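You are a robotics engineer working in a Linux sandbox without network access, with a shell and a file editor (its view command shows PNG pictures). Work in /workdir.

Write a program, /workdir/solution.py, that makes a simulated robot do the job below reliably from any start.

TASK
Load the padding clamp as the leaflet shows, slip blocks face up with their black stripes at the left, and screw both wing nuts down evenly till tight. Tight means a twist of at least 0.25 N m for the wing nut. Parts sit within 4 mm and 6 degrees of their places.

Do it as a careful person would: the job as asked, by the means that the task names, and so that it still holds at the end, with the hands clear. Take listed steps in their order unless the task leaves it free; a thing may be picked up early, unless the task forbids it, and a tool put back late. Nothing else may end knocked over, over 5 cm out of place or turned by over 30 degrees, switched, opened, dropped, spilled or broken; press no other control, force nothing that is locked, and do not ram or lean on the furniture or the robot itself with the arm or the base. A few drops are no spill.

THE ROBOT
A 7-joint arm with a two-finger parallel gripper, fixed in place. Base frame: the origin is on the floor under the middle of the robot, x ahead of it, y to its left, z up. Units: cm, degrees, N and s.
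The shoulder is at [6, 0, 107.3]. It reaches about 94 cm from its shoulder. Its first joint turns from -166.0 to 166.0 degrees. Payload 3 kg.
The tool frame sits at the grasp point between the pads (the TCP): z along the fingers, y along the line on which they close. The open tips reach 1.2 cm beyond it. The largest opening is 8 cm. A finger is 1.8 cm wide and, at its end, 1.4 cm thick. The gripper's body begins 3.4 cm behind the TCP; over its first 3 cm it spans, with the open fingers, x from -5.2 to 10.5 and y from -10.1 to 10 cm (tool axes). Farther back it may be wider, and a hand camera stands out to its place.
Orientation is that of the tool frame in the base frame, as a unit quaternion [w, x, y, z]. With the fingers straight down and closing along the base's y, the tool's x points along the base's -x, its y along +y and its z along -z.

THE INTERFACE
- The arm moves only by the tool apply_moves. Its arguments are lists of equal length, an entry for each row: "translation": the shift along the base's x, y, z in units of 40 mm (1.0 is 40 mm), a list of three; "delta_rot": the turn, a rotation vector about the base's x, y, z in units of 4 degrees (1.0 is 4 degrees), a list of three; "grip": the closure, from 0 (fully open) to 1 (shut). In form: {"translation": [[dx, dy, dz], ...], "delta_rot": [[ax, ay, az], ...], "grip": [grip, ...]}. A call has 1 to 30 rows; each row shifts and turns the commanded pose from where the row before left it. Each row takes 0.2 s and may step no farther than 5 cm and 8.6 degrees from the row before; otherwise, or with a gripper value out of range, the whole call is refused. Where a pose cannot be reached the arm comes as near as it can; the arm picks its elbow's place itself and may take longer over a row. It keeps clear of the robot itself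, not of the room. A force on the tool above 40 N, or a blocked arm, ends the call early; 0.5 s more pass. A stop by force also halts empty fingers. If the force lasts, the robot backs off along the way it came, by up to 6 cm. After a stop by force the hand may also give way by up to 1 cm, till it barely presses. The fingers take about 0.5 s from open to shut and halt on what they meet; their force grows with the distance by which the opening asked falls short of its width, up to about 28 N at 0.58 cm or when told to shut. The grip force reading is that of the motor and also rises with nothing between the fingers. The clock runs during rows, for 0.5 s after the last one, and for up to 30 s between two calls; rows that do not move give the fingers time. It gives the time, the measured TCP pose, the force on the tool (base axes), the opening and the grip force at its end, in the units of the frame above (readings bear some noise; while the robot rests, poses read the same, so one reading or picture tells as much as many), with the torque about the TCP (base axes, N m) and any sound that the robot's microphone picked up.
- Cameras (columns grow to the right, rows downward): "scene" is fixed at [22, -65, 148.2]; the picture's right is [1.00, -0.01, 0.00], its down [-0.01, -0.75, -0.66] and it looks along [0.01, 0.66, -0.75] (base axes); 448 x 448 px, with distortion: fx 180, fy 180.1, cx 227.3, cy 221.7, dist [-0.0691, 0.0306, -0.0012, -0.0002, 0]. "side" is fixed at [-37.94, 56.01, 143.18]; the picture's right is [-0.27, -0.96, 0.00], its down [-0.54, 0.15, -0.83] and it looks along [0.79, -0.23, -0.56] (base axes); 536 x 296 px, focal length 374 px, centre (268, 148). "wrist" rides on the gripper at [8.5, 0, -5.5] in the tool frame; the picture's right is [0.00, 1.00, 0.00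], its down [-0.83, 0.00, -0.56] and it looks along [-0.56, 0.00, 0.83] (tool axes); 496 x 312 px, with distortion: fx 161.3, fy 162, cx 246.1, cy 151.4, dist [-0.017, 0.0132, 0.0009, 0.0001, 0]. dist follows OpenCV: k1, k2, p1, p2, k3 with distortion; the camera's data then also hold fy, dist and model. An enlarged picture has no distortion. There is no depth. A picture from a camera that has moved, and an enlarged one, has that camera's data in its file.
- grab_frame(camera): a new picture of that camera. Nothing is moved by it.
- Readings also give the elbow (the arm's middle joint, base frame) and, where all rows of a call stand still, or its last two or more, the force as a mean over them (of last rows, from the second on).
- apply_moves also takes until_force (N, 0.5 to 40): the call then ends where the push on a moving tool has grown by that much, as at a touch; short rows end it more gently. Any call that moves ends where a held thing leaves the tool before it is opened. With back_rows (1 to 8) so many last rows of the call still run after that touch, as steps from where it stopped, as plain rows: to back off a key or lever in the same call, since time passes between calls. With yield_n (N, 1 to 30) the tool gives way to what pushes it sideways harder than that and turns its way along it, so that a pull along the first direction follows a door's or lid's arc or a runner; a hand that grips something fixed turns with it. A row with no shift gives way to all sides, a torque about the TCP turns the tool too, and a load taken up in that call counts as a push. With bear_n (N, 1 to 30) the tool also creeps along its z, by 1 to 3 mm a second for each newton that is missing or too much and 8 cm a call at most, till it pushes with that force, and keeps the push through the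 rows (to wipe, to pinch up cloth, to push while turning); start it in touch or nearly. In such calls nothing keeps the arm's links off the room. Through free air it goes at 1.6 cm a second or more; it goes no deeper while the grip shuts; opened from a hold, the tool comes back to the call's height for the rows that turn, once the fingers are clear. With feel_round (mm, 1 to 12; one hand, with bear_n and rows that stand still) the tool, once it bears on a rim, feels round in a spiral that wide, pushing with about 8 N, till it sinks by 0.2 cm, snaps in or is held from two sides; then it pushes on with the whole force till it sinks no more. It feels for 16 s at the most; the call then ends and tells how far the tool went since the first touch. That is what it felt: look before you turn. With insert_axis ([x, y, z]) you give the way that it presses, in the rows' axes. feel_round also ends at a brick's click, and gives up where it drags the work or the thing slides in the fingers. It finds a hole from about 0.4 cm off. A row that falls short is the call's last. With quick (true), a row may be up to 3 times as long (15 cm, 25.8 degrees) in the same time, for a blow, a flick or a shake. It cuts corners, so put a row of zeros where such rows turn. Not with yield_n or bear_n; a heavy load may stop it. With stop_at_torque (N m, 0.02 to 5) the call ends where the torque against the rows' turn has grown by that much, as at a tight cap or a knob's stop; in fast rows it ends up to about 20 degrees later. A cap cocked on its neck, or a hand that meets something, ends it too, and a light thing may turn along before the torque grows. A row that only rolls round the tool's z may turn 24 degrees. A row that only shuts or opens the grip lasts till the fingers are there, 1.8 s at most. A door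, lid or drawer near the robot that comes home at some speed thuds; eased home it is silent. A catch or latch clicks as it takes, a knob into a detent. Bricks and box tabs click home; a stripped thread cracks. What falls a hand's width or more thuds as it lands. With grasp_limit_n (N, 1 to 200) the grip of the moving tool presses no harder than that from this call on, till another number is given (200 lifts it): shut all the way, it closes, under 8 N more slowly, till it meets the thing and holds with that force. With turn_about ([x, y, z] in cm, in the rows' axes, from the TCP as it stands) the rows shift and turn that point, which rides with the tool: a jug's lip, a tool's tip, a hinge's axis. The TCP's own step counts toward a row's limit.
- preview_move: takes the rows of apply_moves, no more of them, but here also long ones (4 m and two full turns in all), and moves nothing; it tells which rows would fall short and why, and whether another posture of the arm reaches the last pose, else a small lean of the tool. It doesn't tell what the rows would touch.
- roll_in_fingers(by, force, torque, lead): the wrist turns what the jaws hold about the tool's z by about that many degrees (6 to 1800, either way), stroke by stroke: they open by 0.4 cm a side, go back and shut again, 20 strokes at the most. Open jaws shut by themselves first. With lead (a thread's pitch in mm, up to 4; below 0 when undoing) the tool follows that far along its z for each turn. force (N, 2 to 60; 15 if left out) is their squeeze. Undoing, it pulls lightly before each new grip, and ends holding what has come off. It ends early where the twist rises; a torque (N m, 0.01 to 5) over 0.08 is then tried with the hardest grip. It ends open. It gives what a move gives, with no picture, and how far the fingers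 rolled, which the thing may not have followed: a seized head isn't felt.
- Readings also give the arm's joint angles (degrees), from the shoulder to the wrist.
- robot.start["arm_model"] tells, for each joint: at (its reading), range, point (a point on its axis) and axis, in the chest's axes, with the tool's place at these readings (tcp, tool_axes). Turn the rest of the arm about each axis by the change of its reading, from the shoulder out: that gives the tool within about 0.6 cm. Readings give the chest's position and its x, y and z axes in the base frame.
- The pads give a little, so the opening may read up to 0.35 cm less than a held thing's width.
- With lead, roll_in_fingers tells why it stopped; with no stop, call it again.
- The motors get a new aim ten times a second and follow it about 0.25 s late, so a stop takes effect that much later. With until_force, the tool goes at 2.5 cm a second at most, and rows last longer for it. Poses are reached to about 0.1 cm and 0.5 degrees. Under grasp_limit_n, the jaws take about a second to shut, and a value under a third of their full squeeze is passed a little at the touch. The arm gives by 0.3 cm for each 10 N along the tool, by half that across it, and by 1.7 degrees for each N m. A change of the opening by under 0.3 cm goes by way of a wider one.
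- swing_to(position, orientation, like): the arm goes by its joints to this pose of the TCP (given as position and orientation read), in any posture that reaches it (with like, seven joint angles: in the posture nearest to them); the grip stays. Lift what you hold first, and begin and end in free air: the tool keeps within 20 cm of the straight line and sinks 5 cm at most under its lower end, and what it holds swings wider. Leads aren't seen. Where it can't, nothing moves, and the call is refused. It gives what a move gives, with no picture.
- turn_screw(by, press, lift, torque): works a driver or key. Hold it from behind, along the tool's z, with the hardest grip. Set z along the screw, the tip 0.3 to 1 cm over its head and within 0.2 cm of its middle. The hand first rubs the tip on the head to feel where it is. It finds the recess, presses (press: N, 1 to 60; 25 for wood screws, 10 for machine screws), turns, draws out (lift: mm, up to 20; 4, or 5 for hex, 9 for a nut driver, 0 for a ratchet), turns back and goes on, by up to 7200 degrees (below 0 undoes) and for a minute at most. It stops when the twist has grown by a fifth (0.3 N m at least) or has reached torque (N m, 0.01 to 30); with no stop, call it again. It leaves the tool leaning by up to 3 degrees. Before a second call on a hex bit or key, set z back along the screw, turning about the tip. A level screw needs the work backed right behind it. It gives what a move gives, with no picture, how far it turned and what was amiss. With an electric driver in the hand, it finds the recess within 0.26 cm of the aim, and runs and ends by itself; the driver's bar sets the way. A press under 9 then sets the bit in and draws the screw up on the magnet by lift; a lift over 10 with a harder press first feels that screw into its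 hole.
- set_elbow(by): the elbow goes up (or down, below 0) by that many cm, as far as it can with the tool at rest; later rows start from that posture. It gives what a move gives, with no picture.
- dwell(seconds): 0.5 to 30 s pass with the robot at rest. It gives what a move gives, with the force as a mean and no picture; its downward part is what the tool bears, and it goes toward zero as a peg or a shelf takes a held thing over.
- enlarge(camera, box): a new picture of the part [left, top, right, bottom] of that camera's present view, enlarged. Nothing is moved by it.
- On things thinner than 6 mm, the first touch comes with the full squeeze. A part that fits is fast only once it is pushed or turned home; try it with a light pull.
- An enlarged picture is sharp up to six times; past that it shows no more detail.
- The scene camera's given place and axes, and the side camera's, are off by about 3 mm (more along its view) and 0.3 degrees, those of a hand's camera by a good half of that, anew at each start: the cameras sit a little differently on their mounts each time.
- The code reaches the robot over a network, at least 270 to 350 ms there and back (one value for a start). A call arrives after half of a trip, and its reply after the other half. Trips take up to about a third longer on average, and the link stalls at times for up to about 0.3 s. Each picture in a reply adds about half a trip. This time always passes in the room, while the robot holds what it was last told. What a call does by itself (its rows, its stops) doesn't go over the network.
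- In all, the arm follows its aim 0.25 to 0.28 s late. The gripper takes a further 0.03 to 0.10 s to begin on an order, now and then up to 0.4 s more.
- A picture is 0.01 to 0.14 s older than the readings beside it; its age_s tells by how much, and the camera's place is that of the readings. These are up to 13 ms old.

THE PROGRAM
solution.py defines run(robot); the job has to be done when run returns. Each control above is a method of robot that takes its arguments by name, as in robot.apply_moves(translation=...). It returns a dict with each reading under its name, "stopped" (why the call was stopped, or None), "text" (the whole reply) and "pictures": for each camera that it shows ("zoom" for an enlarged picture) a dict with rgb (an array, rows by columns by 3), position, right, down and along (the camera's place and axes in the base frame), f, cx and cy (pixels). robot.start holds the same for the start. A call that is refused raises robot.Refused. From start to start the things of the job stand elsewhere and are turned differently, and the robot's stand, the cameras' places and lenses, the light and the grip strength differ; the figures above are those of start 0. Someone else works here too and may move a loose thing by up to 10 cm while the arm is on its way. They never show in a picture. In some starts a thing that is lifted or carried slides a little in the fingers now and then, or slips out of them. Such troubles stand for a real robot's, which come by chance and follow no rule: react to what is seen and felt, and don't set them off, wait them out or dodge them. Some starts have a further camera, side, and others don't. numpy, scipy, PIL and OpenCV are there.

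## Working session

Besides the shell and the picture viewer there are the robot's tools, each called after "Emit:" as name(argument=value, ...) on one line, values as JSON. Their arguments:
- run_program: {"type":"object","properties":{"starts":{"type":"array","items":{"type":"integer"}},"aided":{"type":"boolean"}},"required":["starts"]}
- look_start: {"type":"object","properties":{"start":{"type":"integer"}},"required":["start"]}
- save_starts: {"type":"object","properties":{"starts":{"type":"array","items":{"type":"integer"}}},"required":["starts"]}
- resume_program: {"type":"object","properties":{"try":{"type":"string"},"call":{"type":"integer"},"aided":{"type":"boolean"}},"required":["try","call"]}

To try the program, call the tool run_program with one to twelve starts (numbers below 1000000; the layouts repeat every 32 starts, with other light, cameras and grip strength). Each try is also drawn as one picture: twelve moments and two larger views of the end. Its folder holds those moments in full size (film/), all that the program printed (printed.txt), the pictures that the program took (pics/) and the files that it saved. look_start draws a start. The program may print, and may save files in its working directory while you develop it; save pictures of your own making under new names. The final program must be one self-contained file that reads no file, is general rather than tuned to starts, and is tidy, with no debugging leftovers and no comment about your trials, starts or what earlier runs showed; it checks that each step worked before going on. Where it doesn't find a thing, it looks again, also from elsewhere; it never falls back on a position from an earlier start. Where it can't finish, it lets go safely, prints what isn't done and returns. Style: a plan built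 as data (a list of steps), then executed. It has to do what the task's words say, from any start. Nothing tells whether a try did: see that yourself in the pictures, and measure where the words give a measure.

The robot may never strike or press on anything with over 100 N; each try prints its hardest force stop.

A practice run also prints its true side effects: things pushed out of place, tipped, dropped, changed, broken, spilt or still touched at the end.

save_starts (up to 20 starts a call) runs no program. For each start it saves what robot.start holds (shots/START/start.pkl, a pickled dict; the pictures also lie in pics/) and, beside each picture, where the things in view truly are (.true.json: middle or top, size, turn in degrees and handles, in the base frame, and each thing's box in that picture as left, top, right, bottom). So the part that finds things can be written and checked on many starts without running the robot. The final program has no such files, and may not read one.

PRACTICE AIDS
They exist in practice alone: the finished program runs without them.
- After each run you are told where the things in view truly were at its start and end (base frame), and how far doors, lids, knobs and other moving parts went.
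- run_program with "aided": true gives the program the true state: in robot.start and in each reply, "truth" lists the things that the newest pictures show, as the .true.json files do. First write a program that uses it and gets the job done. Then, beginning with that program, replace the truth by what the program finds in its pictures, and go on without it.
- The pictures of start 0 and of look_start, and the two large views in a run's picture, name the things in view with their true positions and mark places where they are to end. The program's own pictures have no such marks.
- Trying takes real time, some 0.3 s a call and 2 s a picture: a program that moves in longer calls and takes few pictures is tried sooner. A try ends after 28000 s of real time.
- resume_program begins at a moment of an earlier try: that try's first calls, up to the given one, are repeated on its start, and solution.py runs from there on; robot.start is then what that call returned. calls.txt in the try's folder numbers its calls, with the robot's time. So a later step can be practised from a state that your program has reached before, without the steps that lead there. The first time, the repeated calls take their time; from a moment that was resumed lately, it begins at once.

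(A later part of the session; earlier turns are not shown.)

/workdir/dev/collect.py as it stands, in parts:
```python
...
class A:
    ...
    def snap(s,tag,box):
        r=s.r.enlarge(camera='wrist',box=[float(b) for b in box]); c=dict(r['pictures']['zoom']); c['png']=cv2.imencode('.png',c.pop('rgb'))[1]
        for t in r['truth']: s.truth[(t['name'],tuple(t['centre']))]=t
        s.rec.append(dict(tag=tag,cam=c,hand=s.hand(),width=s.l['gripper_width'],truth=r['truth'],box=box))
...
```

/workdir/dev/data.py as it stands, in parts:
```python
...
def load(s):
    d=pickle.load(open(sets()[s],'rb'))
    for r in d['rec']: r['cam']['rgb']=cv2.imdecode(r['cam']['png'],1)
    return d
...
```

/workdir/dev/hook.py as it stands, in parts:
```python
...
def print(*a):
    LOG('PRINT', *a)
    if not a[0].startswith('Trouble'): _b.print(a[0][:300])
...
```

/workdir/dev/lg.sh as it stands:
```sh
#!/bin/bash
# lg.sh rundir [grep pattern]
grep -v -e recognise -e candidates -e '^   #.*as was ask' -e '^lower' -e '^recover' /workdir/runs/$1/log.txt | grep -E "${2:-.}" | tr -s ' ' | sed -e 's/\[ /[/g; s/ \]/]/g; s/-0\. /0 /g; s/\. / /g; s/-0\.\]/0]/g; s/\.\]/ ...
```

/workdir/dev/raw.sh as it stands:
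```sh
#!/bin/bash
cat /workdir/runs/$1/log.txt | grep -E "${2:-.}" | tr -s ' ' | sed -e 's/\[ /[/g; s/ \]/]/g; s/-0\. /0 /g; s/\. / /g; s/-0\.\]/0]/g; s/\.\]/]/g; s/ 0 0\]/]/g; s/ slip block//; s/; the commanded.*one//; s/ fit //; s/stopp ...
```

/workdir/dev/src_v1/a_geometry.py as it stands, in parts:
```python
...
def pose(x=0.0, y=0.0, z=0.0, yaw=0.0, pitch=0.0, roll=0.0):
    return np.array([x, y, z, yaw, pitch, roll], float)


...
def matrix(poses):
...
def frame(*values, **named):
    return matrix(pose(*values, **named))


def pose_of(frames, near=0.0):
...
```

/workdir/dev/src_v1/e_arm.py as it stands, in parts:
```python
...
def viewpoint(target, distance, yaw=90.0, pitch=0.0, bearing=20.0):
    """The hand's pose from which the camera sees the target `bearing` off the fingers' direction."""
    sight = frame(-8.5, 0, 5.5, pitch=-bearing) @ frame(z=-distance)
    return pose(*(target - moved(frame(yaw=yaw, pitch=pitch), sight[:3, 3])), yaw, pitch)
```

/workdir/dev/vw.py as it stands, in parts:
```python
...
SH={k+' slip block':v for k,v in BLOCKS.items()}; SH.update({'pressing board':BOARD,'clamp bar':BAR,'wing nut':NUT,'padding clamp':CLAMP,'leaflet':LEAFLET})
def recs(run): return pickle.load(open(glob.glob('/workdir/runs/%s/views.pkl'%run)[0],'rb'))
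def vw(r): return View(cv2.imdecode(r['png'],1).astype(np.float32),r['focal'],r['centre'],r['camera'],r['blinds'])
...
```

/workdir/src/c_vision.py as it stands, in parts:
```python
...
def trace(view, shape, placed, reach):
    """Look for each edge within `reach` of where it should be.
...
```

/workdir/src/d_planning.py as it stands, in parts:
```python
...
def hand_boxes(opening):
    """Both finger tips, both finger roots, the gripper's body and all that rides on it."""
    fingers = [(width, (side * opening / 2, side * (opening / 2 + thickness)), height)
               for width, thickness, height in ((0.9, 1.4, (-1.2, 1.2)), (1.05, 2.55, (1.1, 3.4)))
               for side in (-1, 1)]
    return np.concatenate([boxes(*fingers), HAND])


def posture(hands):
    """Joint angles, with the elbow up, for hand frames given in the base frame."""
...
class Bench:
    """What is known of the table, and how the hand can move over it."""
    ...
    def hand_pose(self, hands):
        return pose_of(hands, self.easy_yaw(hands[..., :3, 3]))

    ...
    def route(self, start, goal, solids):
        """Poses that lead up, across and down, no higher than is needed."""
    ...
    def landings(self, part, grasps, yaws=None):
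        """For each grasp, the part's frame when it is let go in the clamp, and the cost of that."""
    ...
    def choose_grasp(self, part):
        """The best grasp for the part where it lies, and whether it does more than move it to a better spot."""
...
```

```bash
cd /workdir; dev/raw.sh 039_start75 'wing nut q' | head -6; echo == 69; dev/lg.sh 039_start69 | awk '/G clamp bar/{p=1} p' | head -42; echo == 78; dev/lg.sh 039_start78 | grep -B7 -A5 'passed its limit' | head -24; cat dev/vw.py
```

```text
recognise/confirm v10 wing nut q 0.83 [-26.17 14.02 0 117.3] d [0.03 0.02 0 117.3] 
recognise/confirm v11 wing nut q 0.29 [-51.02 -16.83 0 -0.11] d [0.58 -0.03 0 -0.11] 
recognise/confirm v12 wing nut q 0.16 [-6.14 -13.59 0 132.14] d [0.46 0.01 0 132.14] 
recognise/confirm v13 wing nut q 0.26 [-50.74 18.82 0 86.16] d [0.26 0.42 0 86.16] 
recognise/confirm v14 wing nut q 0.82 [-15.97 2.43 0 63.69] d [0.23 0.03 0 63.69] 
recognise/confirm v28 wing nut q 0.83 [-26.18 14.02 0 -62.93] d [0.02 -0.18 0 -62.93] 
== 69
G clamp bar [-9 0 1.38 0] w2.8 c1.6 False
hover v57 clamp bar q 0.91 [3.91 -9.64 0 176.51] d [-0.01 0.06 0 0.08] 
pick #177 t373 [12.85 -10.2 1.26 176.33 -0.22 0.35] w 2.77 j3 13.6 ([0.4, -1.3, 0.5], 33.8)
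put_down #182 t382 [30.82 -11.24 7.84 176.33 -0.11 0.3] w 7.97 j3 16.2 ([-0.1, 0.2, -0.3], 0.0)
G clamp bar [2.95 0 1.54 -180 12 0] w2.8 c0.0 True
hover v58 clamp bar q 0.64 [21.75 -10.55 0 176.44] d [0.07 -0.09 0 -0.16] 
pick #189 t398 [18.76 -10.44 1.58 -3.43 11.87 0.08] w 2.74 j3 -4.2 ([-0.7, 0.7, -0.2], 34.0)
gauge v59 clamp bar q 0.63 [0.74 -0.07 13.48 -0.05 -0.41 0.14] d [0.68 0.01 0.08 0.09 -0.38 -0.02] 
insert/check_clamp v60 padding clamp q 0.89 [0.08 -0.04 0 -0.04] d [0.08 -0.04 0 -0.04] 
gauge v61 clamp bar q 0.78 [1.16 -0.09 13.47 -0.07 -0.2 -0.16] d [1.25 0 0.02 0.01 -0.17 -0.02] 
insert/check_clamp v62 padding clamp q 0.92 [0.07 -0.04 0 -0.05] d [0.07 -0.04 0 -0.05] 
gauge v63 clamp bar q 0.79 [0.04 0.05 13.46 -0.16 0.13 -0.19] d [0 0 0.05 0.02 0.22 0] 
insert/check_clamp v64 padding clamp q 0.93 [-0.01 -0.03 0 -0.18] d [-0.01 -0.03 0 -0.18] 
gauge v65 clamp bar q 0.78 [0.02 -0.06 13.38 -0.15 -0.1 -0.23] d [0.01 0 -0.04 0 -0.23 -0.04] 
insert/check_clamp v66 padding clamp q 0.90 [-0.03 -0.04 0 -0.16] d [-0.03 -0.04 0 -0.16] 
! insert #218 the clamp bar does not go in
PRINT Trouble: the clamp bar does not go in
put_down #224 t460 [22.7 -4.14 7.56 209.86 11.46 -0.02] w 8.0 j3 8.1 ([-0.2, -0.1, 0.2], 0.1)
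recover/follow_clamp v67 padding clamp q 0.83 [0.03 0.07 0 0.02] d [0.03 0.07 0 0.02] 
check_seat v68 clamp bar q 0.08 [-0.77 -0.28 9.75 7.6 0.61 0.17] d [-0.77 -0.28 0.15 7.6 0.61 0.17] 
G clamp bar [2.95 0 1.54 -180 12 0] w2.8 c0.0 True
hover v75 clamp bar q 0.93 [22.19 -4.44 0 29.95] d [0.02 0.05 0 -0.07] 
pick #247 t505 [24.7 -2.96 1.52 209.89 12.3 0.22] w 2.78 j3 7.8 ([0.9, -0.8, -0.5], 33.8)
gauge v76 clamp bar q 0.96 [0.06 -0.26 13.43 0.25 -3.06 0.18] d [0.03 -0.06 -0.07 -0.03 -3.2 -0.05] 
insert/check_clamp v77 padding clamp q 0.93 [0.08 0.01 0 -0.25] d [0.08 0.01 0 -0.25] 
insert #254 t518 [3.01 0.11 11.2 179.78 9.01 -0.15] w 2.77 j3 14.3 ([-0.8, -2.0, 3.8], 33.9)
check_seat v78 clamp bar q 0.83 [-0.01 0.06 9.79 0.01 -0.24 0.04] d [-0.01 0.06 0.19 0.01 -0.24 0.04] 
G right wing nut [0 0 1.38 0] w1.8 c0.0 True
hover v79 wing nut q 0.91 [-27.63 7.82 0 10.69] d [-0.03 0.05 0 -0.88] 
pick #264 t540 [-27.64 7.8 1.35 10.7 0.08 -0.14] w 1.73 j3 -2.6 ([-0.2, 0.8, 0.2], 33.2)
start_nut/check_clamp v80 padding clamp q 0.81 [0.04 -0.03 0 -0.01] d [0.04 -0.03 0 -0.01] 
G left wing nut [0.01 0 1.45 0 5 0] w1.8 c0.2 False
hover v81 wing nut q 0.87 [-37.9 11.65 0 -59.31] d [-0.04 0.13 0 -0.4] 
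pick #281 t587 [-38.02 11.52 1.49 300.28 5 0.09] w 1.72 j3 34.3 ([-0.1, -0.6, 0.5], 33.8)
put_down #286 t596 [-37.16 7.34 7.39 300.28 5 0.09] w 7.98 j3 36.7 ([0.0, 0.6, 0.1], 0.0)
G left wing nut [0 0 1.38 0] w1.8 c0.0 True
hover v82 wing nut q 0.90 [-37.15 7.44 0 -59.29] d [-0.11 0.15 0 0.36] 
pick #292 t607 [-37.07 7.46 1.47 300.71 -0.34 -0.12] w 1.7 j3 34.6 ([0.4, 0.2, 0.2], 34.1)
start_nut/check_clamp v83 padding clamp q 0.86 [0.02 0.01 0 -0.02] d [0.02 0.01 0 -0.02] 
stroke #306 t639 [-9.75 -0.01 12.57 -3.16 -0.22 0.35] w 5.62 j3 -3.5 left wing nut turned 420 drag 0.01 False
stroke #313 t656 [9.76 0.06 12.45 -21.84 -0.38 0.25] w 5.58 j3 -13.1 right wing nut turned 420 drag -0.02 False
stroke #318 t668 [9.81 -0.04 12.64 -21.49] w 5.61 j3 -12.1 right wing nut turned 600 drag 0.01 False
== 78
gauge v37 pressing board q 0.84 [0.13 -0.08 13.61 0.5 -1.76 -0.21] d [0.06 0.01 0.09 0.28 -1.61 0.03] 
insert/check_clamp v38 padding clamp q 0.96 [0 -0.01 0 0.06] d [0 -0.01 0 0.06] 
insert #129 t271 [-0.17 0.07 9.51 179.58 14.87 0.13] w 5.35 j3 1.1 ([0.0, 0.3, 0.6], 40.2)
check_seat v39 pressing board q 0.97 [-0.04 0.06 8.04 -0.49 0.4 -0.04] d [-0.04 0.06 0.04 -0.49 0.4 -0.04] 
G clamp bar [10.84 0 1.52 -180 -10 0] w2.8 c2.3 False
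hover v40 clamp bar q 0.90 [4.62 -10.59 0 16.5] d [0.01 0.02 0 -0.14] 
pick #139 t289 [15.03 -7.4 1.41 196.54 -10.1 -0.16] w 2.76 j3 -2.3 ([0.0, 0.6, 0.6], 40.1)
 #142  1: the force on the tool passed its limit at 40 N (the [-0.2, -0.9, -0.4]
! put_down #142  1: the force on the tool passed its limit at 40 N (the readings are from after the stop)
PRINT Trouble:  1: the force on the tool passed its limit at 40 N (the readings are from after the stop)
put_down #148 t307 [32.22 -4.83 7.29 196.57 -10.07 -0.53] w 7.99 j3 -5.7 ([-0.1, 0.4, 0.4], 0.0)
recover/follow_clamp v41 padding clamp q 0.94 [0.03 0.08 0 -0.01] d [0.03 0.08 0 -0.01] 
check_seat v42 clamp bar q 0.08 [0.91 -0.45 9.67 5.1 0.3 -0.01] d [0.91 -0.45 0.07 5.1 0.3 -0.01] 
G clamp bar [2.95 0 1.54 -180 12 0] w2.8 c0.0 True
hover v49 clamp bar q 0.92 [21.66 -8.04 0 16.86] d [-0.04 0.08 0 0.09] 
from data import *
import sys
g=load_src('a','b','c','d','e'); globals().update({k:v for k,v in g.items() if k[0]!='_'}); np.set_printoptions(precision=2,suppress=True,linewidth=200)
SH={k+' slip block':v for k,v in BLOCKS.items()}; SH.update({'pressing board':BOARD,'clamp bar':BAR,'wing nut':NUT,'padding clamp':CLAMP,'leaflet':LEAFLET})
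def recs(run): return pickle.load(open(glob.glob('/workdir/runs/%s/views.pkl'%run)[0],'rb'))
def vw(r): return View(cv2.imdecode(r['png'],1).astype(np.float32),r['focal'],r['centre'],r['camera'],r['blinds'])
def pic(r,w=420,fits=True):
    v=vw(r); return draw(g,v,[(SH[f[1]],f[3]) for f in r.get('fits',[]) if f[1] in SH] if fits else [],w/max(v.rgb.shape[:2]))
if __name__=='__main__':
    ims=[]
    for a in sys.argv[3:]:
        run,ns=a.split(':'); R=recs(run)
        ims+=[pic(R[abs(int(n))],int(sys.argv[1]),n[0]!='-') for n in ns.split(',')]
    sheet(ims,int(sys.argv[2]),'/workdir/pics/v.png')
```

```bash
cd /workdir; grep -E '^ *(139|140|141|142|143)\b' runs/039_start78/calls.txt | cut -c1-420; dev/raw.sh 039_start78 '#14[0-3]'; echo; grep -E '^ *(141)\b' runs/039_start74/calls.txt | cut -c1-900; cd dev; python vw.py 500 3 039_start69:58,59,61,63,75,76
```

```text
139 288.6 s apply_moves
140 292.5 s apply_moves
141 294.1 s apply_moves
142 295.3 s apply_moves
143 296.9 s apply_moves
lower #141 t294 [32.15 -4.89 1.41 196.54 -9.99 -0.19] w 2.76 j3 -6.3 False
 #142  1: the force on the tool passed its limit at 40 N (the [-0.2, -0.9, -0.4]
! put_down #142  1: the force on the tool passed its limit at 40 N (the readings are from after the stop)

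141 294.0 s apply_moves
```

View /workdir/pics/v.png

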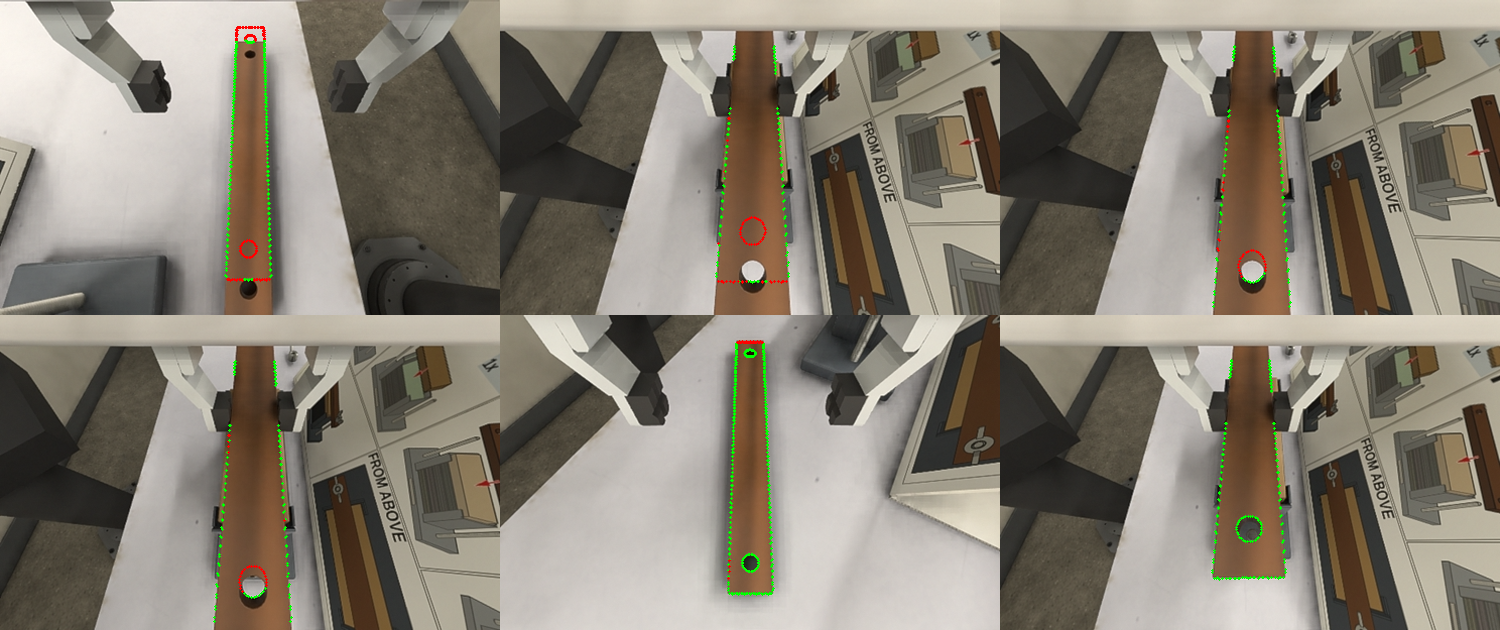

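```bash
cd /workdir; cat > solution.py <<'EOF'
def run(robot):
    def show(t, r): print(t, r['position'], r['wrist_force'], r['ft_torque'], r['gripper_width'], r.get('stopped'), r.get('heard'))
    show('start', robot.start)
    z = [[0, 0, 0]]
    show('still', robot.apply_moves(translation=z * 2, delta_rot=z * 2, grip=[1] * 2))
    show('open', robot.apply_moves(translation=z * 2, delta_rot=z * 2, grip=[1 - 3.6 / 8] * 2))
    show('open', robot.apply_moves(translation=z * 2, delta_rot=z * 2, grip=[1 - 3.6 / 8] * 2))
EOF
```

```text
(no output)
```

Emit:
resume_program(try="039_start78", call=141)

```text
start 78: the program ran to its end; ended at 298 s after 3 calls; force stops 0; side effects: none; picture: runs/040_start78/film.png
truly, at the start (base frame, cm): yellow slip block middle [31.6, 45.8, 76.8], turned -63.0 degrees; pink slip block middle [18.9, 44.7, 76.8], turned -40.0 degrees; white slip block middle [59.5, 3.8, 76.8], turned -48.0 degrees; green slip block middle [66.1, 8.5, 76.8], turned -41.0 degrees; plywood pressing board middle [77.8, 16.4, 76.8], turned 68.0 degrees; brown clamp bar middle [43.2, 19.8, 76.7], turned -28.0 degrees; wing nut middle [35.0, 60.1, 77.0], turned 94.0 degrees; wing nut middle [27.7, 62.3, 77.0], turned 156.0 degrees; leaflet middle [58.7, 42.6, 89.3], turned -44.0 degrees; padding clamp middle [47.5, 30.5, 81.9], turned -45.0 degrees; red wrapped booklet pack middle [70.3, 56.7, 98.1], turned 135.0 degrees; red wrapped booklet pack middle [70.4, 56.9, 94.7], turned 135.0 degrees; red wrapped booklet pack middle [70.1, 56.8, 91.3], turned 133.0 degrees; red wrapped booklet pack middle [70.0, 57.1, 87.9], turned 135.0 degrees; red wrapped booklet pack middle [70.0, 56.9, 84.5], turned 132.0 degrees; red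 wrapped booklet pack middle [70.3, 56.9, 81.1], turned 132.0 degrees
truly, at the end (base frame, cm): yellow slip block middle [47.5, 30.6, 78.4], turned -45.0 degrees; pink slip block middle [47.5, 30.5, 80.0], turned -45.0 degrees; white slip block middle [47.6, 30.5, 81.6], turned -45.0 degrees; green slip block middle [47.5, 30.7, 83.2], turned -45.0 degrees; plywood pressing board middle [47.5, 30.7, 84.8], turned -46.0 degrees; brown clamp bar middle [57.1, 9.6, 76.7], turned -28.0 degrees; wing nut middle [35.0, 60.1, 77.0], turned 94.0 degrees; wing nut middle [27.7, 62.3, 77.0], turned 156.0 degrees; paste brush middle [87.7, 25.5, 76.8], turned 143.0 degrees; padding clamp middle [47.5, 30.5, 81.9], turned -45.0 degrees; banded photocopy stack middle [99.0, -2.8, 76.9], turned 137.0 degrees; leaflet middle [58.7, 42.6, 89.3], turned -44.0 degrees; paste tub middle [99.7, 29.0, 78.0], turned 135.0 degrees; glue bottle middle [86.3, 41.0, 84.7], turned 155.0 degrees
start [66.77, 4.36, 77.39] [0.1, 0.5, 1.7] [0.1, 0.17, -0.02] 2.77 None None
still [66.76, 4.36, 77.39] [-0.6, 0.6, 0.4] [-0.05, -0.06, -0.04] 2.77 None None
open [66.77, 4.36, 77.36] [0.0, 0.2, 2.5] [-0.08, 0.01, 0.01] 3.55 None None
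open [66.77, 4.36, 77.36] [0.7, 0.1, 2.5] [-0.05, 0.0, 0.04] 3.55 None None
```

```bash
cd /workdir/dev; cat > t18.py <<'EOF'
from vw import *
def bench_at(run, call):
    S=pickle.load(open('/workdir/runs/%s/snap.pkl'%run,'rb')); k=max(n for n in S if n<=call); d=pickle.loads(S[k])
    b=Bench(); vars(b).update(d['bench'])
    for n,(pl,s) in d['parts'].items(): b.parts[n].place,b.parts[n].seated=pl,s
    return b
if __name__=='__main__':
    b=bench_at('039_start74',141); p=b.parts['clamp bar']; p.place=frame(22.26,-10.5,0,177.26)
    gr,_=b.choose_grasp(p); start=b.hand_pose(p.place@gr.hand); p.place=None
    (landing,),_=b.landings(p,[gr]); mouth=frame(z=p.mouth,yaw=pose_of(landing)[3])
    goal=b.hand_pose(mouth@gr.hand)+pose(z=1.7)
    print(np.array(b.route(start,goal,np.concatenate([hand_boxes(2.8),inv(gr.hand)@p.shape.solids]))))
EOF
python t18.py; cat t9.py; cd ..; grep -h -B3 'left the tool' runs/0{2,3}*/log.txt | grep -E '^(pick|   #)' | tr -s ' ' | cut -c1-130 | tail -30
```

```text
[[ 19.31 -10.36  14.14  -2.74  12.    -0.  ]
 [  0.    -8.    14.14 131.81   0.     0.  ]
 [  4.95 -12.    15.04 180.    12.    -0.  ]
 [  2.95   0.    15.04 180.    12.    -0.  ]
 [  2.95   0.    15.04 180.    12.    -0.  ]]
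from data import *
import time,sys
g=load_src('a','b','c','d'); globals().update({k:v for k,v in g.items() if k[0]!='_'}); np.set_printoptions(precision=1,suppress=True,linewidth=200)
L=pickle.load(open('lay.pkl','rb'))
def mk(s):
    T=L[s]; b=Bench(); F=lambda t: frame(*t['centre'][:2],76,t['yaw']); get=lambda n:[F(t) for t in T if t['name'].endswith(n)]
    b.origin=(get('padding clamp') or [frame(51.05,41.15,76,-45)])[0]; Bi=inv(b.origin)
    lf=[Bi@x@frame(y=-16.83) for x in get('leaflet')] or [np.eye(4)]
    b.leaflet=lf[0]; nuts=sorted(get('wing nut'),key=lambda T:-(Bi@T)[1,3])
    for n,p in b.parts.items(): p.place=Bi@(nuts.pop() if 'nut' in n else get(n)[0])
    return b
def gs(gr): 
    p=pose_of(gr.hand); return 'o%.1f p%.0f'%(-dot(gr.hand[:2,3],unit(gr.hand[:2,0])),p[4])+(' y%.0f r%.0f w%.1f'%(p[3],p[5],gr.width)+" a%.1f c%.1f"%((gr.opening-gr.width-.8)/2,gr.cost) if gr.width not in(5.4,2.8) else '')
if __name__=='__main__':
  for s in map(int,sys.argv[1:]) if sys.argv[1:] else range(32):
    b=mk(s); out=[]; t0=time.time()
    for n,p in b.parts.items():
        try:
            o=n[0].upper()
            while 1:
                gr,direct=b.choose_grasp(p); o+=' '+gs(gr)+' c%.1f'%clearance((p.place@gr.hand)[None],gr.solids,b.obstacles([p]))[0]
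                gp=b.hand_pose(p.place@gr.hand); b.route(pose(0,0,16,0,12),gp+pose(z=7),hand_boxes(8))
                if direct: break
                pl=p.place; p.place=None; ch=[]; gr=replace(gr,hand=gr.hand if gr.hold is None else gr.hold,opening=gr.width+.8)
                for sp in islice(b.free_spots(p,gr,pl),15):
                    with suppress(Trouble): ch.append((round(max(x[2] for x in b.route(gp,b.hand_pose(sp@gr.hand)+pose(z=.6),np.concatenate([gr.solids,inv(gr.hand)@p.shape.solids])))),sp))
                if not ch: raise Trouble('no spot')
                h,p.place=min(ch,key=lambda c:c[0]); o+=' h%d>(%.0f,%.0f)'%(h,*p.place[:2,3])
            f,c=b.landings(p,[gr]); full=o+' /%.1f r%.0f'%(clearance(f@gr.hand,gr.solids,b.fixtures)[0],abs(pose_of(f[0])[5]))
            st=b.hand_pose(p.place@gr.hand); p.place=None
            b.route(st,b.hand_pose(frame(z=p.mouth+.5-p.seat[2,3])@f[0]@gr.hand),np.concatenate([gr.solids,inv(gr.hand)@p.shape.solids]))
            if '>' in o and (n[-1]=='t' or 'h2>' not in o or 'c0' in o or re.search('r-?\\d\\d',o)): out.append(o.split(')')[0])
        except Trouble as e: out.append(o+' !!'+str(e))
        p.place=p.seat; p.seated=True
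    print(s,' | '.join(out),'%.1fs'%(time.time()-t0))
pick #71 t158 [-21.49 0.41 1.53 210.05 16. -0.02] w 5.35 j3 6.2 ([-0.3, 0.9, -0.4], 39.3)
 #72 stopped in row 7: the held thing left the tool; the commanded pose is [-0.1, -0.3, 0.0]
 #529 stopped in row 3: the held thing left the tool; the commanded pose is [-0.5, -0.2, 0.0]
 #542 stopped in row 3: the held thing left the tool; the commanded pose is [-1.3, -1.0, 0.0]
 #554 stopped in row 3: the held thing left the tool; the commanded pose is [0.5, -0.4, -0.7]
 #566 stopped in row 3: the held thing left the tool; the commanded pose is [-0.6, -0.4, -0.3]
 #582 stopped in row 10: the torque grew by the amount asked; the commanded [-0.3, -0.4, 0.6]
 #585 stopped in row 3: the held thing left the tool; the commanded pose is [0.7, 0.4, 0.3]
pick #76 t157 [ 30.05 -8.55 1.55 186.1 11.99 0.17] w 5.36 j3 -8.0 ([-0.5, -0.5, 1.0], 31.3)
 #77 stopped in row 7: the held thing left the tool; the commanded pose is [1.6, 0.3, -0.8]
pick #141 t284 [ 29.52 12.61 1.54 -39.64 20.06 -0.01] w 5.34 j3 -17.3 ([0.3, 0.1, -0.8], 30.8)
 #142 stopped in row 8: the held thing left the tool; the commanded pose is [0.8, -0.4, 1.7]
pick #204 t417 [21.65 -2.15 1.52 -1.02 12.24 0.02] w 5.36 j3 -18.3 ([0.3, 0.5, -0.4], 20.7)
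 #205 stopped in row 10: the held thing left the tool; the commanded pose is [0.6, 0.6, 0.0]
pick #334 t676 [-27.94 6.95 1.35 183.93 0.11 -0.04] w 4.17 j3 23.5 ([0.2, 0.6, -0.7], 20.6)
 #335 stopped in row 9: the held thing left the tool; the commanded pose is [-1.5, 1.5, 1.2]
pick #43 t86 [-24.11 1.9 1.51 177.81 11.92 0.06] w 5.35 j3 9.9 ([0.0, 0.4, -0.7], 37.5)
 #44 stopped in row 9: the held thing left the tool; the commanded pose is [-1.2, 1.2, -1.0]
 #334 stopped in row 17: the held thing left the tool; the commanded pose is [0.5, -0.7, -0.9]
pick #88 t191 [24. -8.32 1.5 -7.37 11.7 -0.13] w 5.35 j3 -5.5 ([-0.2, 0.0, -0.6], 34.0)
 #89 stopped in row 8: the held thing left the tool; the commanded pose is [0.6, 1.5, 0.2]
pick #140 t291 [ 19.26 -10.36 1.51 -2.79 12.23 0.15] w 2.72 j3 -15.7 ([-0.1, -0.3, -0.8], 43.0)
 #141 stopped in row 10: the held thing left the tool; the commanded pose is {'heard': 'thud, thud, thud'} [-0.5, 1.9, 0.7]
pick #57 t129 [-22.28 -11.01 1.59 7.23 12.28 0.03] w 5.37 j3 13.3 ([-0.4, 0.3, 0.7], 29.9)
 #58 stopped in row 7: the held thing left the tool; the commanded pose is [3.2, -2.0, 2.5]
pick #136 t274 [ 25.1 -10.69 1.61 181.08 11.79 0.06] w 2.73 j3 -6.6 ([0.1, -0.5, 0.6], 35.3)
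 #137 stopped in row 8: the held thing left the tool; the commanded pose is [0.1, 0.5, 0.5]
```

```bash
cd /workdir/dev; cat > /tmp/t.py <<'EOF'
from t18 import *
b=bench_at('039_start74',141); R=recs('039_start74')
for n in range(43,53): print(n,R[n]['call'],pose_of(R[n]['hand']),[ (f[1],round(f[4],2)) for f in R[n].get('fits',[])][:3])
st=b.hand_pose(R[51]['hand']); print(np.array(b.route(st,viewpoint((0,2,0),46),hand_boxes(8))), posture((b.origin@R[51]['hand'])[None]))
for p in (0,-8,8,-16,-24): v=viewpoint((38,14,0),46,90,p); print(v,posture((b.origin@matrix(v))[None]))
EOF
PYTHONPATH=. python /tmp/t.py; cd ..; dev/raw.sh 039_start74 '#1[67][0-9]'
```

```text
 #172 {'out of reach, approached as far as the arm can': 'row 1 (row 1: the arm is stretched; short by 1.4 cm and 0.0 degrees)'} [0.3, 0.5, -0.4]
! recover #172 the arm fell shortTraceback (most recent call last):
  File "/tmp/t.py", line 1, in <module>
    from t18 import *
  File "/workdir/dev/t18.py", line 1, in <module>
    from vw import *
  File "/workdir/dev/vw.py", line 1, in <module>
    from data import *
  File "/workdir/dev/data.py", line 1, in <module>
    import pickle,glob,re,cv2,numpy as np
ModuleNotFoundError: No module named 'cv2'
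```

```bash
cd /workdir/dev; echo $PYTHONPATH; cp /tmp/t.py t19.py; python t19.py; sed -n 165,173p ../runs/039_start74/calls.txt
```

```text
43 151 [-31.06  -5.21  37.71  90.3    0.19  -0.17] [('clamp bar', np.float64(0.2)), ('clamp bar', np.float64(0.25)), ('clamp bar', np.float64(0.44))]
44 152 [-31.06  -5.21  37.71  90.3    0.19  -0.17] [('wing nut', np.float64(0.82))]
45 153 [-31.06  -5.21  37.71  90.3    0.19  -0.17] [('wing nut', np.float64(0.79))]
46 156 [31.1  -5.23 37.64 89.94 -0.11 -0.04] [('clamp bar', np.float64(0.36)), ('clamp bar', np.float64(0.28)), ('clamp bar', np.float64(0.27))]
47 159 [ 0.08 -5.31 37.78 89.94 -0.11 -0.04] []
48 162 [-38.02   6.76  37.63  89.94  -0.04   0.11] [('clamp bar', np.float64(0.25)), ('clamp bar', np.float64(0.43)), ('clamp bar', np.float64(0.43))]
49 164 [-15.99 -11.18  37.65  89.94  -0.11  -0.04] [('clamp bar', np.float64(0.38)), ('clamp bar', np.float64(0.37)), ('clamp bar', np.float64(0.37))]
50 167 [ 16.13 -11.27  37.82  90.04  -0.19   0.17] [('clamp bar', np.float64(0.36)), ('clamp bar', np.float64(0.37)), ('clamp bar', np.float64(0.4))]
51 169 [38.02  6.68 37.76 89.94 -0.15  0.06] [('clamp bar', np.float64(0.6)), ('clamp bar', np.float64(0.41))]
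52 174 [-0.07  6.84 26.06 89.91 15.01 -0.47] [('clamp bar', np.float64(0.09))]
[[38.02  6.68 37.76 89.94 -0.15  0.06]
 [-0.   -5.23 37.73 90.    0.    0.  ]
 [-0.   -5.23 37.73 90.    0.    0.  ]] [[ 12.02  45.84   0.    39.96   0.13  94.11 -33.25]]
[38.    6.77 37.73 90.    0.    0.  ] [[ 12.11  46.52   0.    38.79   0.    94.69 -33.24]]
[38.    1.59 36.35 90.   -8.    0.  ] [[  8.63  24.01   0.    79.46   5.08  70.17 -38.18]]
[38.   12.09 38.37 90.    8.    0.  ] [[ 15.36  51.94   0.    30.6   -4.12 104.37 -30.77]]
[ 38.    -3.35  34.27  90.   -16.     0.  ] [[  5.12  13.25   0.   100.14  12.56  54.91 -46.41]]
[ 38.    -7.95  31.52  90.   -24.     0.  ] [[  1.92   6.58   0.   115.12  24.2   43.   -59.05]]
165 344.2 s apply_moves
166 346.1 s swing_to
167 346.4 s enlarge
168 351.6 s apply_moves
169 351.9 s enlarge
170 354.0 s apply_moves
171 355.2 s apply_moves
172 356.3 s apply_moves
173 360.2 s apply_moves
```

```bash
cd /workdir/dev; cat > t20.py <<'EOF'
from vw import *
import collections
def both(view, shape, placed):
    _, across, offsets, trust, pixel = trace(view, shape, placed, 0)
    met = trust * np.exp(-(offsets / np.maximum(1.5 * pixel, 0.06)) ** 2 / 2)
    w = (across @ placed[:3, :2]) ** 2
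    return met.mean(), np.sqrt(np.prod(met @ w / (w.sum(0)+0.01)))
D=collections.defaultdict(list)
for f in sorted(glob.glob('/workdir/runs/039_*/views.pkl')+glob.glob('/workdir/runs/037_*/views.pkl')):
    run=f.split('/')[3]
    for n,r in enumerate(recs(run)):
        v=vw(r)
        for who,name,gs,pl,q in r.get('fits',[]):
            if q<0.4 or name not in SH: continue
            if name=='padding clamp' and who[-1] in('check_clamp','follow_clamp'): continue
            try: a,b=both(v,SH[name],pl)
            except Trouble: continue
            D[(name.split()[-1],who[0] if who[1]=='confirm' else who[1])].append((a,b,run[-2:]+':%d'%n))
for k,x in sorted(D.items()):
    hi=sorted([t for t in x if t[0]>=0.6],key=lambda t:t[1]); lo=sorted([t for t in x if t[0]<0.6],key=lambda t:-t[1])
    s=lambda L:' '.join('%.2f>%.2f(%s)'%t for t in L)
    print(k,len(hi),s(hi[:5]),'| low',len(lo),s(lo[:3]))
EOF
python t20.py
```

```text
('bar', 'candidates') 32 0.61>0.28(64:7) 0.61>0.29(76:7) 0.63>0.30(76:27) 0.61>0.34(69:13) 0.63>0.34(69:37) | low 113 0.60>0.50(74:101) 0.60>0.50(74:91) 0.60>0.50(74:51)
('bar', 'check_seat') 13 0.77>0.68(65:46) 0.70>0.74(78:52) 0.76>0.81(76:107) 0.78>0.82(24:72) 0.82>0.85(73:44) | low 0 
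('bar', 'gauge_hold') 20 0.63>0.37(69:59) 0.78>0.61(69:61) 0.78>0.61(69:65) 0.79>0.61(69:63) 0.75>0.65(65:44) | low 0 
('bar', 'hover') 29 0.64>0.37(69:58) 0.85>0.73(65:43) 0.90>0.87(78:40) 0.88>0.89(76:102) 0.88>0.90(64:43) | low 0 
('bar', 'recognise') 24 0.69>0.75(78:18) 0.82>0.84(17:18) 0.83>0.85(69:44) 0.82>0.85(72:18) 0.83>0.86(74:18) | low 15 0.55>0.29(65:18) 0.52>0.21(69:18) 0.56>0.21(75:19)
('block', 'candidates') 78 0.69>0.73(24:33) 0.70>0.74(24:15) 0.71>0.76(75:7) 0.75>0.78(78:13) 0.77>0.81(65:14) | low 5 0.53>0.53(76:62) 0.48>0.48(76:27) 0.46>0.42(64:7)
('block', 'check_seat') 61 0.94>0.93(65:30) 0.94>0.93(24:51) 0.94>0.94(78:27) 0.95>0.94(74:26) 0.95>0.95(73:27) | low 0 
('block', 'gauge_hold') 60 0.75>0.80(76:93) 0.85>0.80(77:27) 0.84>0.81(24:53) 0.89>0.85(73:29) 0.84>0.85(78:29) | low 0 
('block', 'hover') 64 0.92>0.85(24:52) 0.85>0.85(68:22) 0.93>0.85(17:27) 0.92>0.86(64:28) 0.94>0.86(17:40) | low 1 0.45>0.20(72:28)
('block', 'recognise') 76 0.82>0.83(24:35) 0.82>0.84(76:44) 0.84>0.84(24:17) 0.84>0.85(76:35) 0.84>0.85(76:16) | low 0 
('board', 'candidates') 21 0.89>0.88(24:33) 0.91>0.91(24:15) 0.92>0.91(65:14) 0.92>0.92(78:13) 0.93>0.93(76:42) | low 116 0.53>0.53(75:25) 0.52>0.52(69:7) 0.52>0.52(75:7)
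('board', 'check_seat') 14 0.93>0.92(68:37) 0.94>0.93(17:51) 0.96>0.95(69:56) 0.96>0.95(77:37) 0.96>0.95(24:65) | low 0 
('board', 'gauge_hold') 15 0.82>0.75(72:49) 0.81>0.78(17:49) 0.80>0.79(24:63) 0.84>0.80(76:98) 0.82>0.81(24:61) | low 0 
('board', 'hover') 15 0.80>0.70(76:97) 0.85>0.80(76:96) 0.84>0.83(24:60) 0.84>0.84(78:36) 0.85>0.87(69:53) | low 0 
('board', 'recognise') 21 0.84>0.83(24:18) 0.84>0.83(74:15) 0.84>0.84(24:36) 0.87>0.87(77:15) 0.89>0.89(69:40) | low 0 
('clamp', 'face_clamp') 14 0.72>0.73(66:1) 0.71>0.73(74:1) 0.72>0.74(24:1) 0.78>0.80(17:1) 0.83>0.84(72:1) | low 0 
('clamp', 'spot_clamp') 14 0.72>0.72(66:0) 0.78>0.79(74:0) 0.80>0.79(24:0) 0.83>0.81(65:0) 0.88>0.87(76:0) | low 0 
('leaflet', 'face_clamp') 14 0.88>0.80(76:1) 0.89>0.86(78:1) 0.91>0.87(75:1) 0.89>0.87(74:1) 0.90>0.87(72:1) | low 0 
('nut', 'hover') 32 0.66>0.65(24:75) 0.73>0.72(78:53) 0.75>0.75(65:47) 0.76>0.75(78:55) 0.77>0.75(76:111) | low 0 
('nut', 'recognise') 77 0.73>0.72(76:30) 0.75>0.74(68:10) 0.75>0.74(78:12) 0.75>0.74(78:46) 0.75>0.74(78:10) | low 2 0.40>0.34(76:73) 0.40>0.33(76:66)
```

```bash
cd /workdir/dev; python vw.py 450 4 039_start65:43,44,46 039_start76:97
```

```text
(no output)
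```

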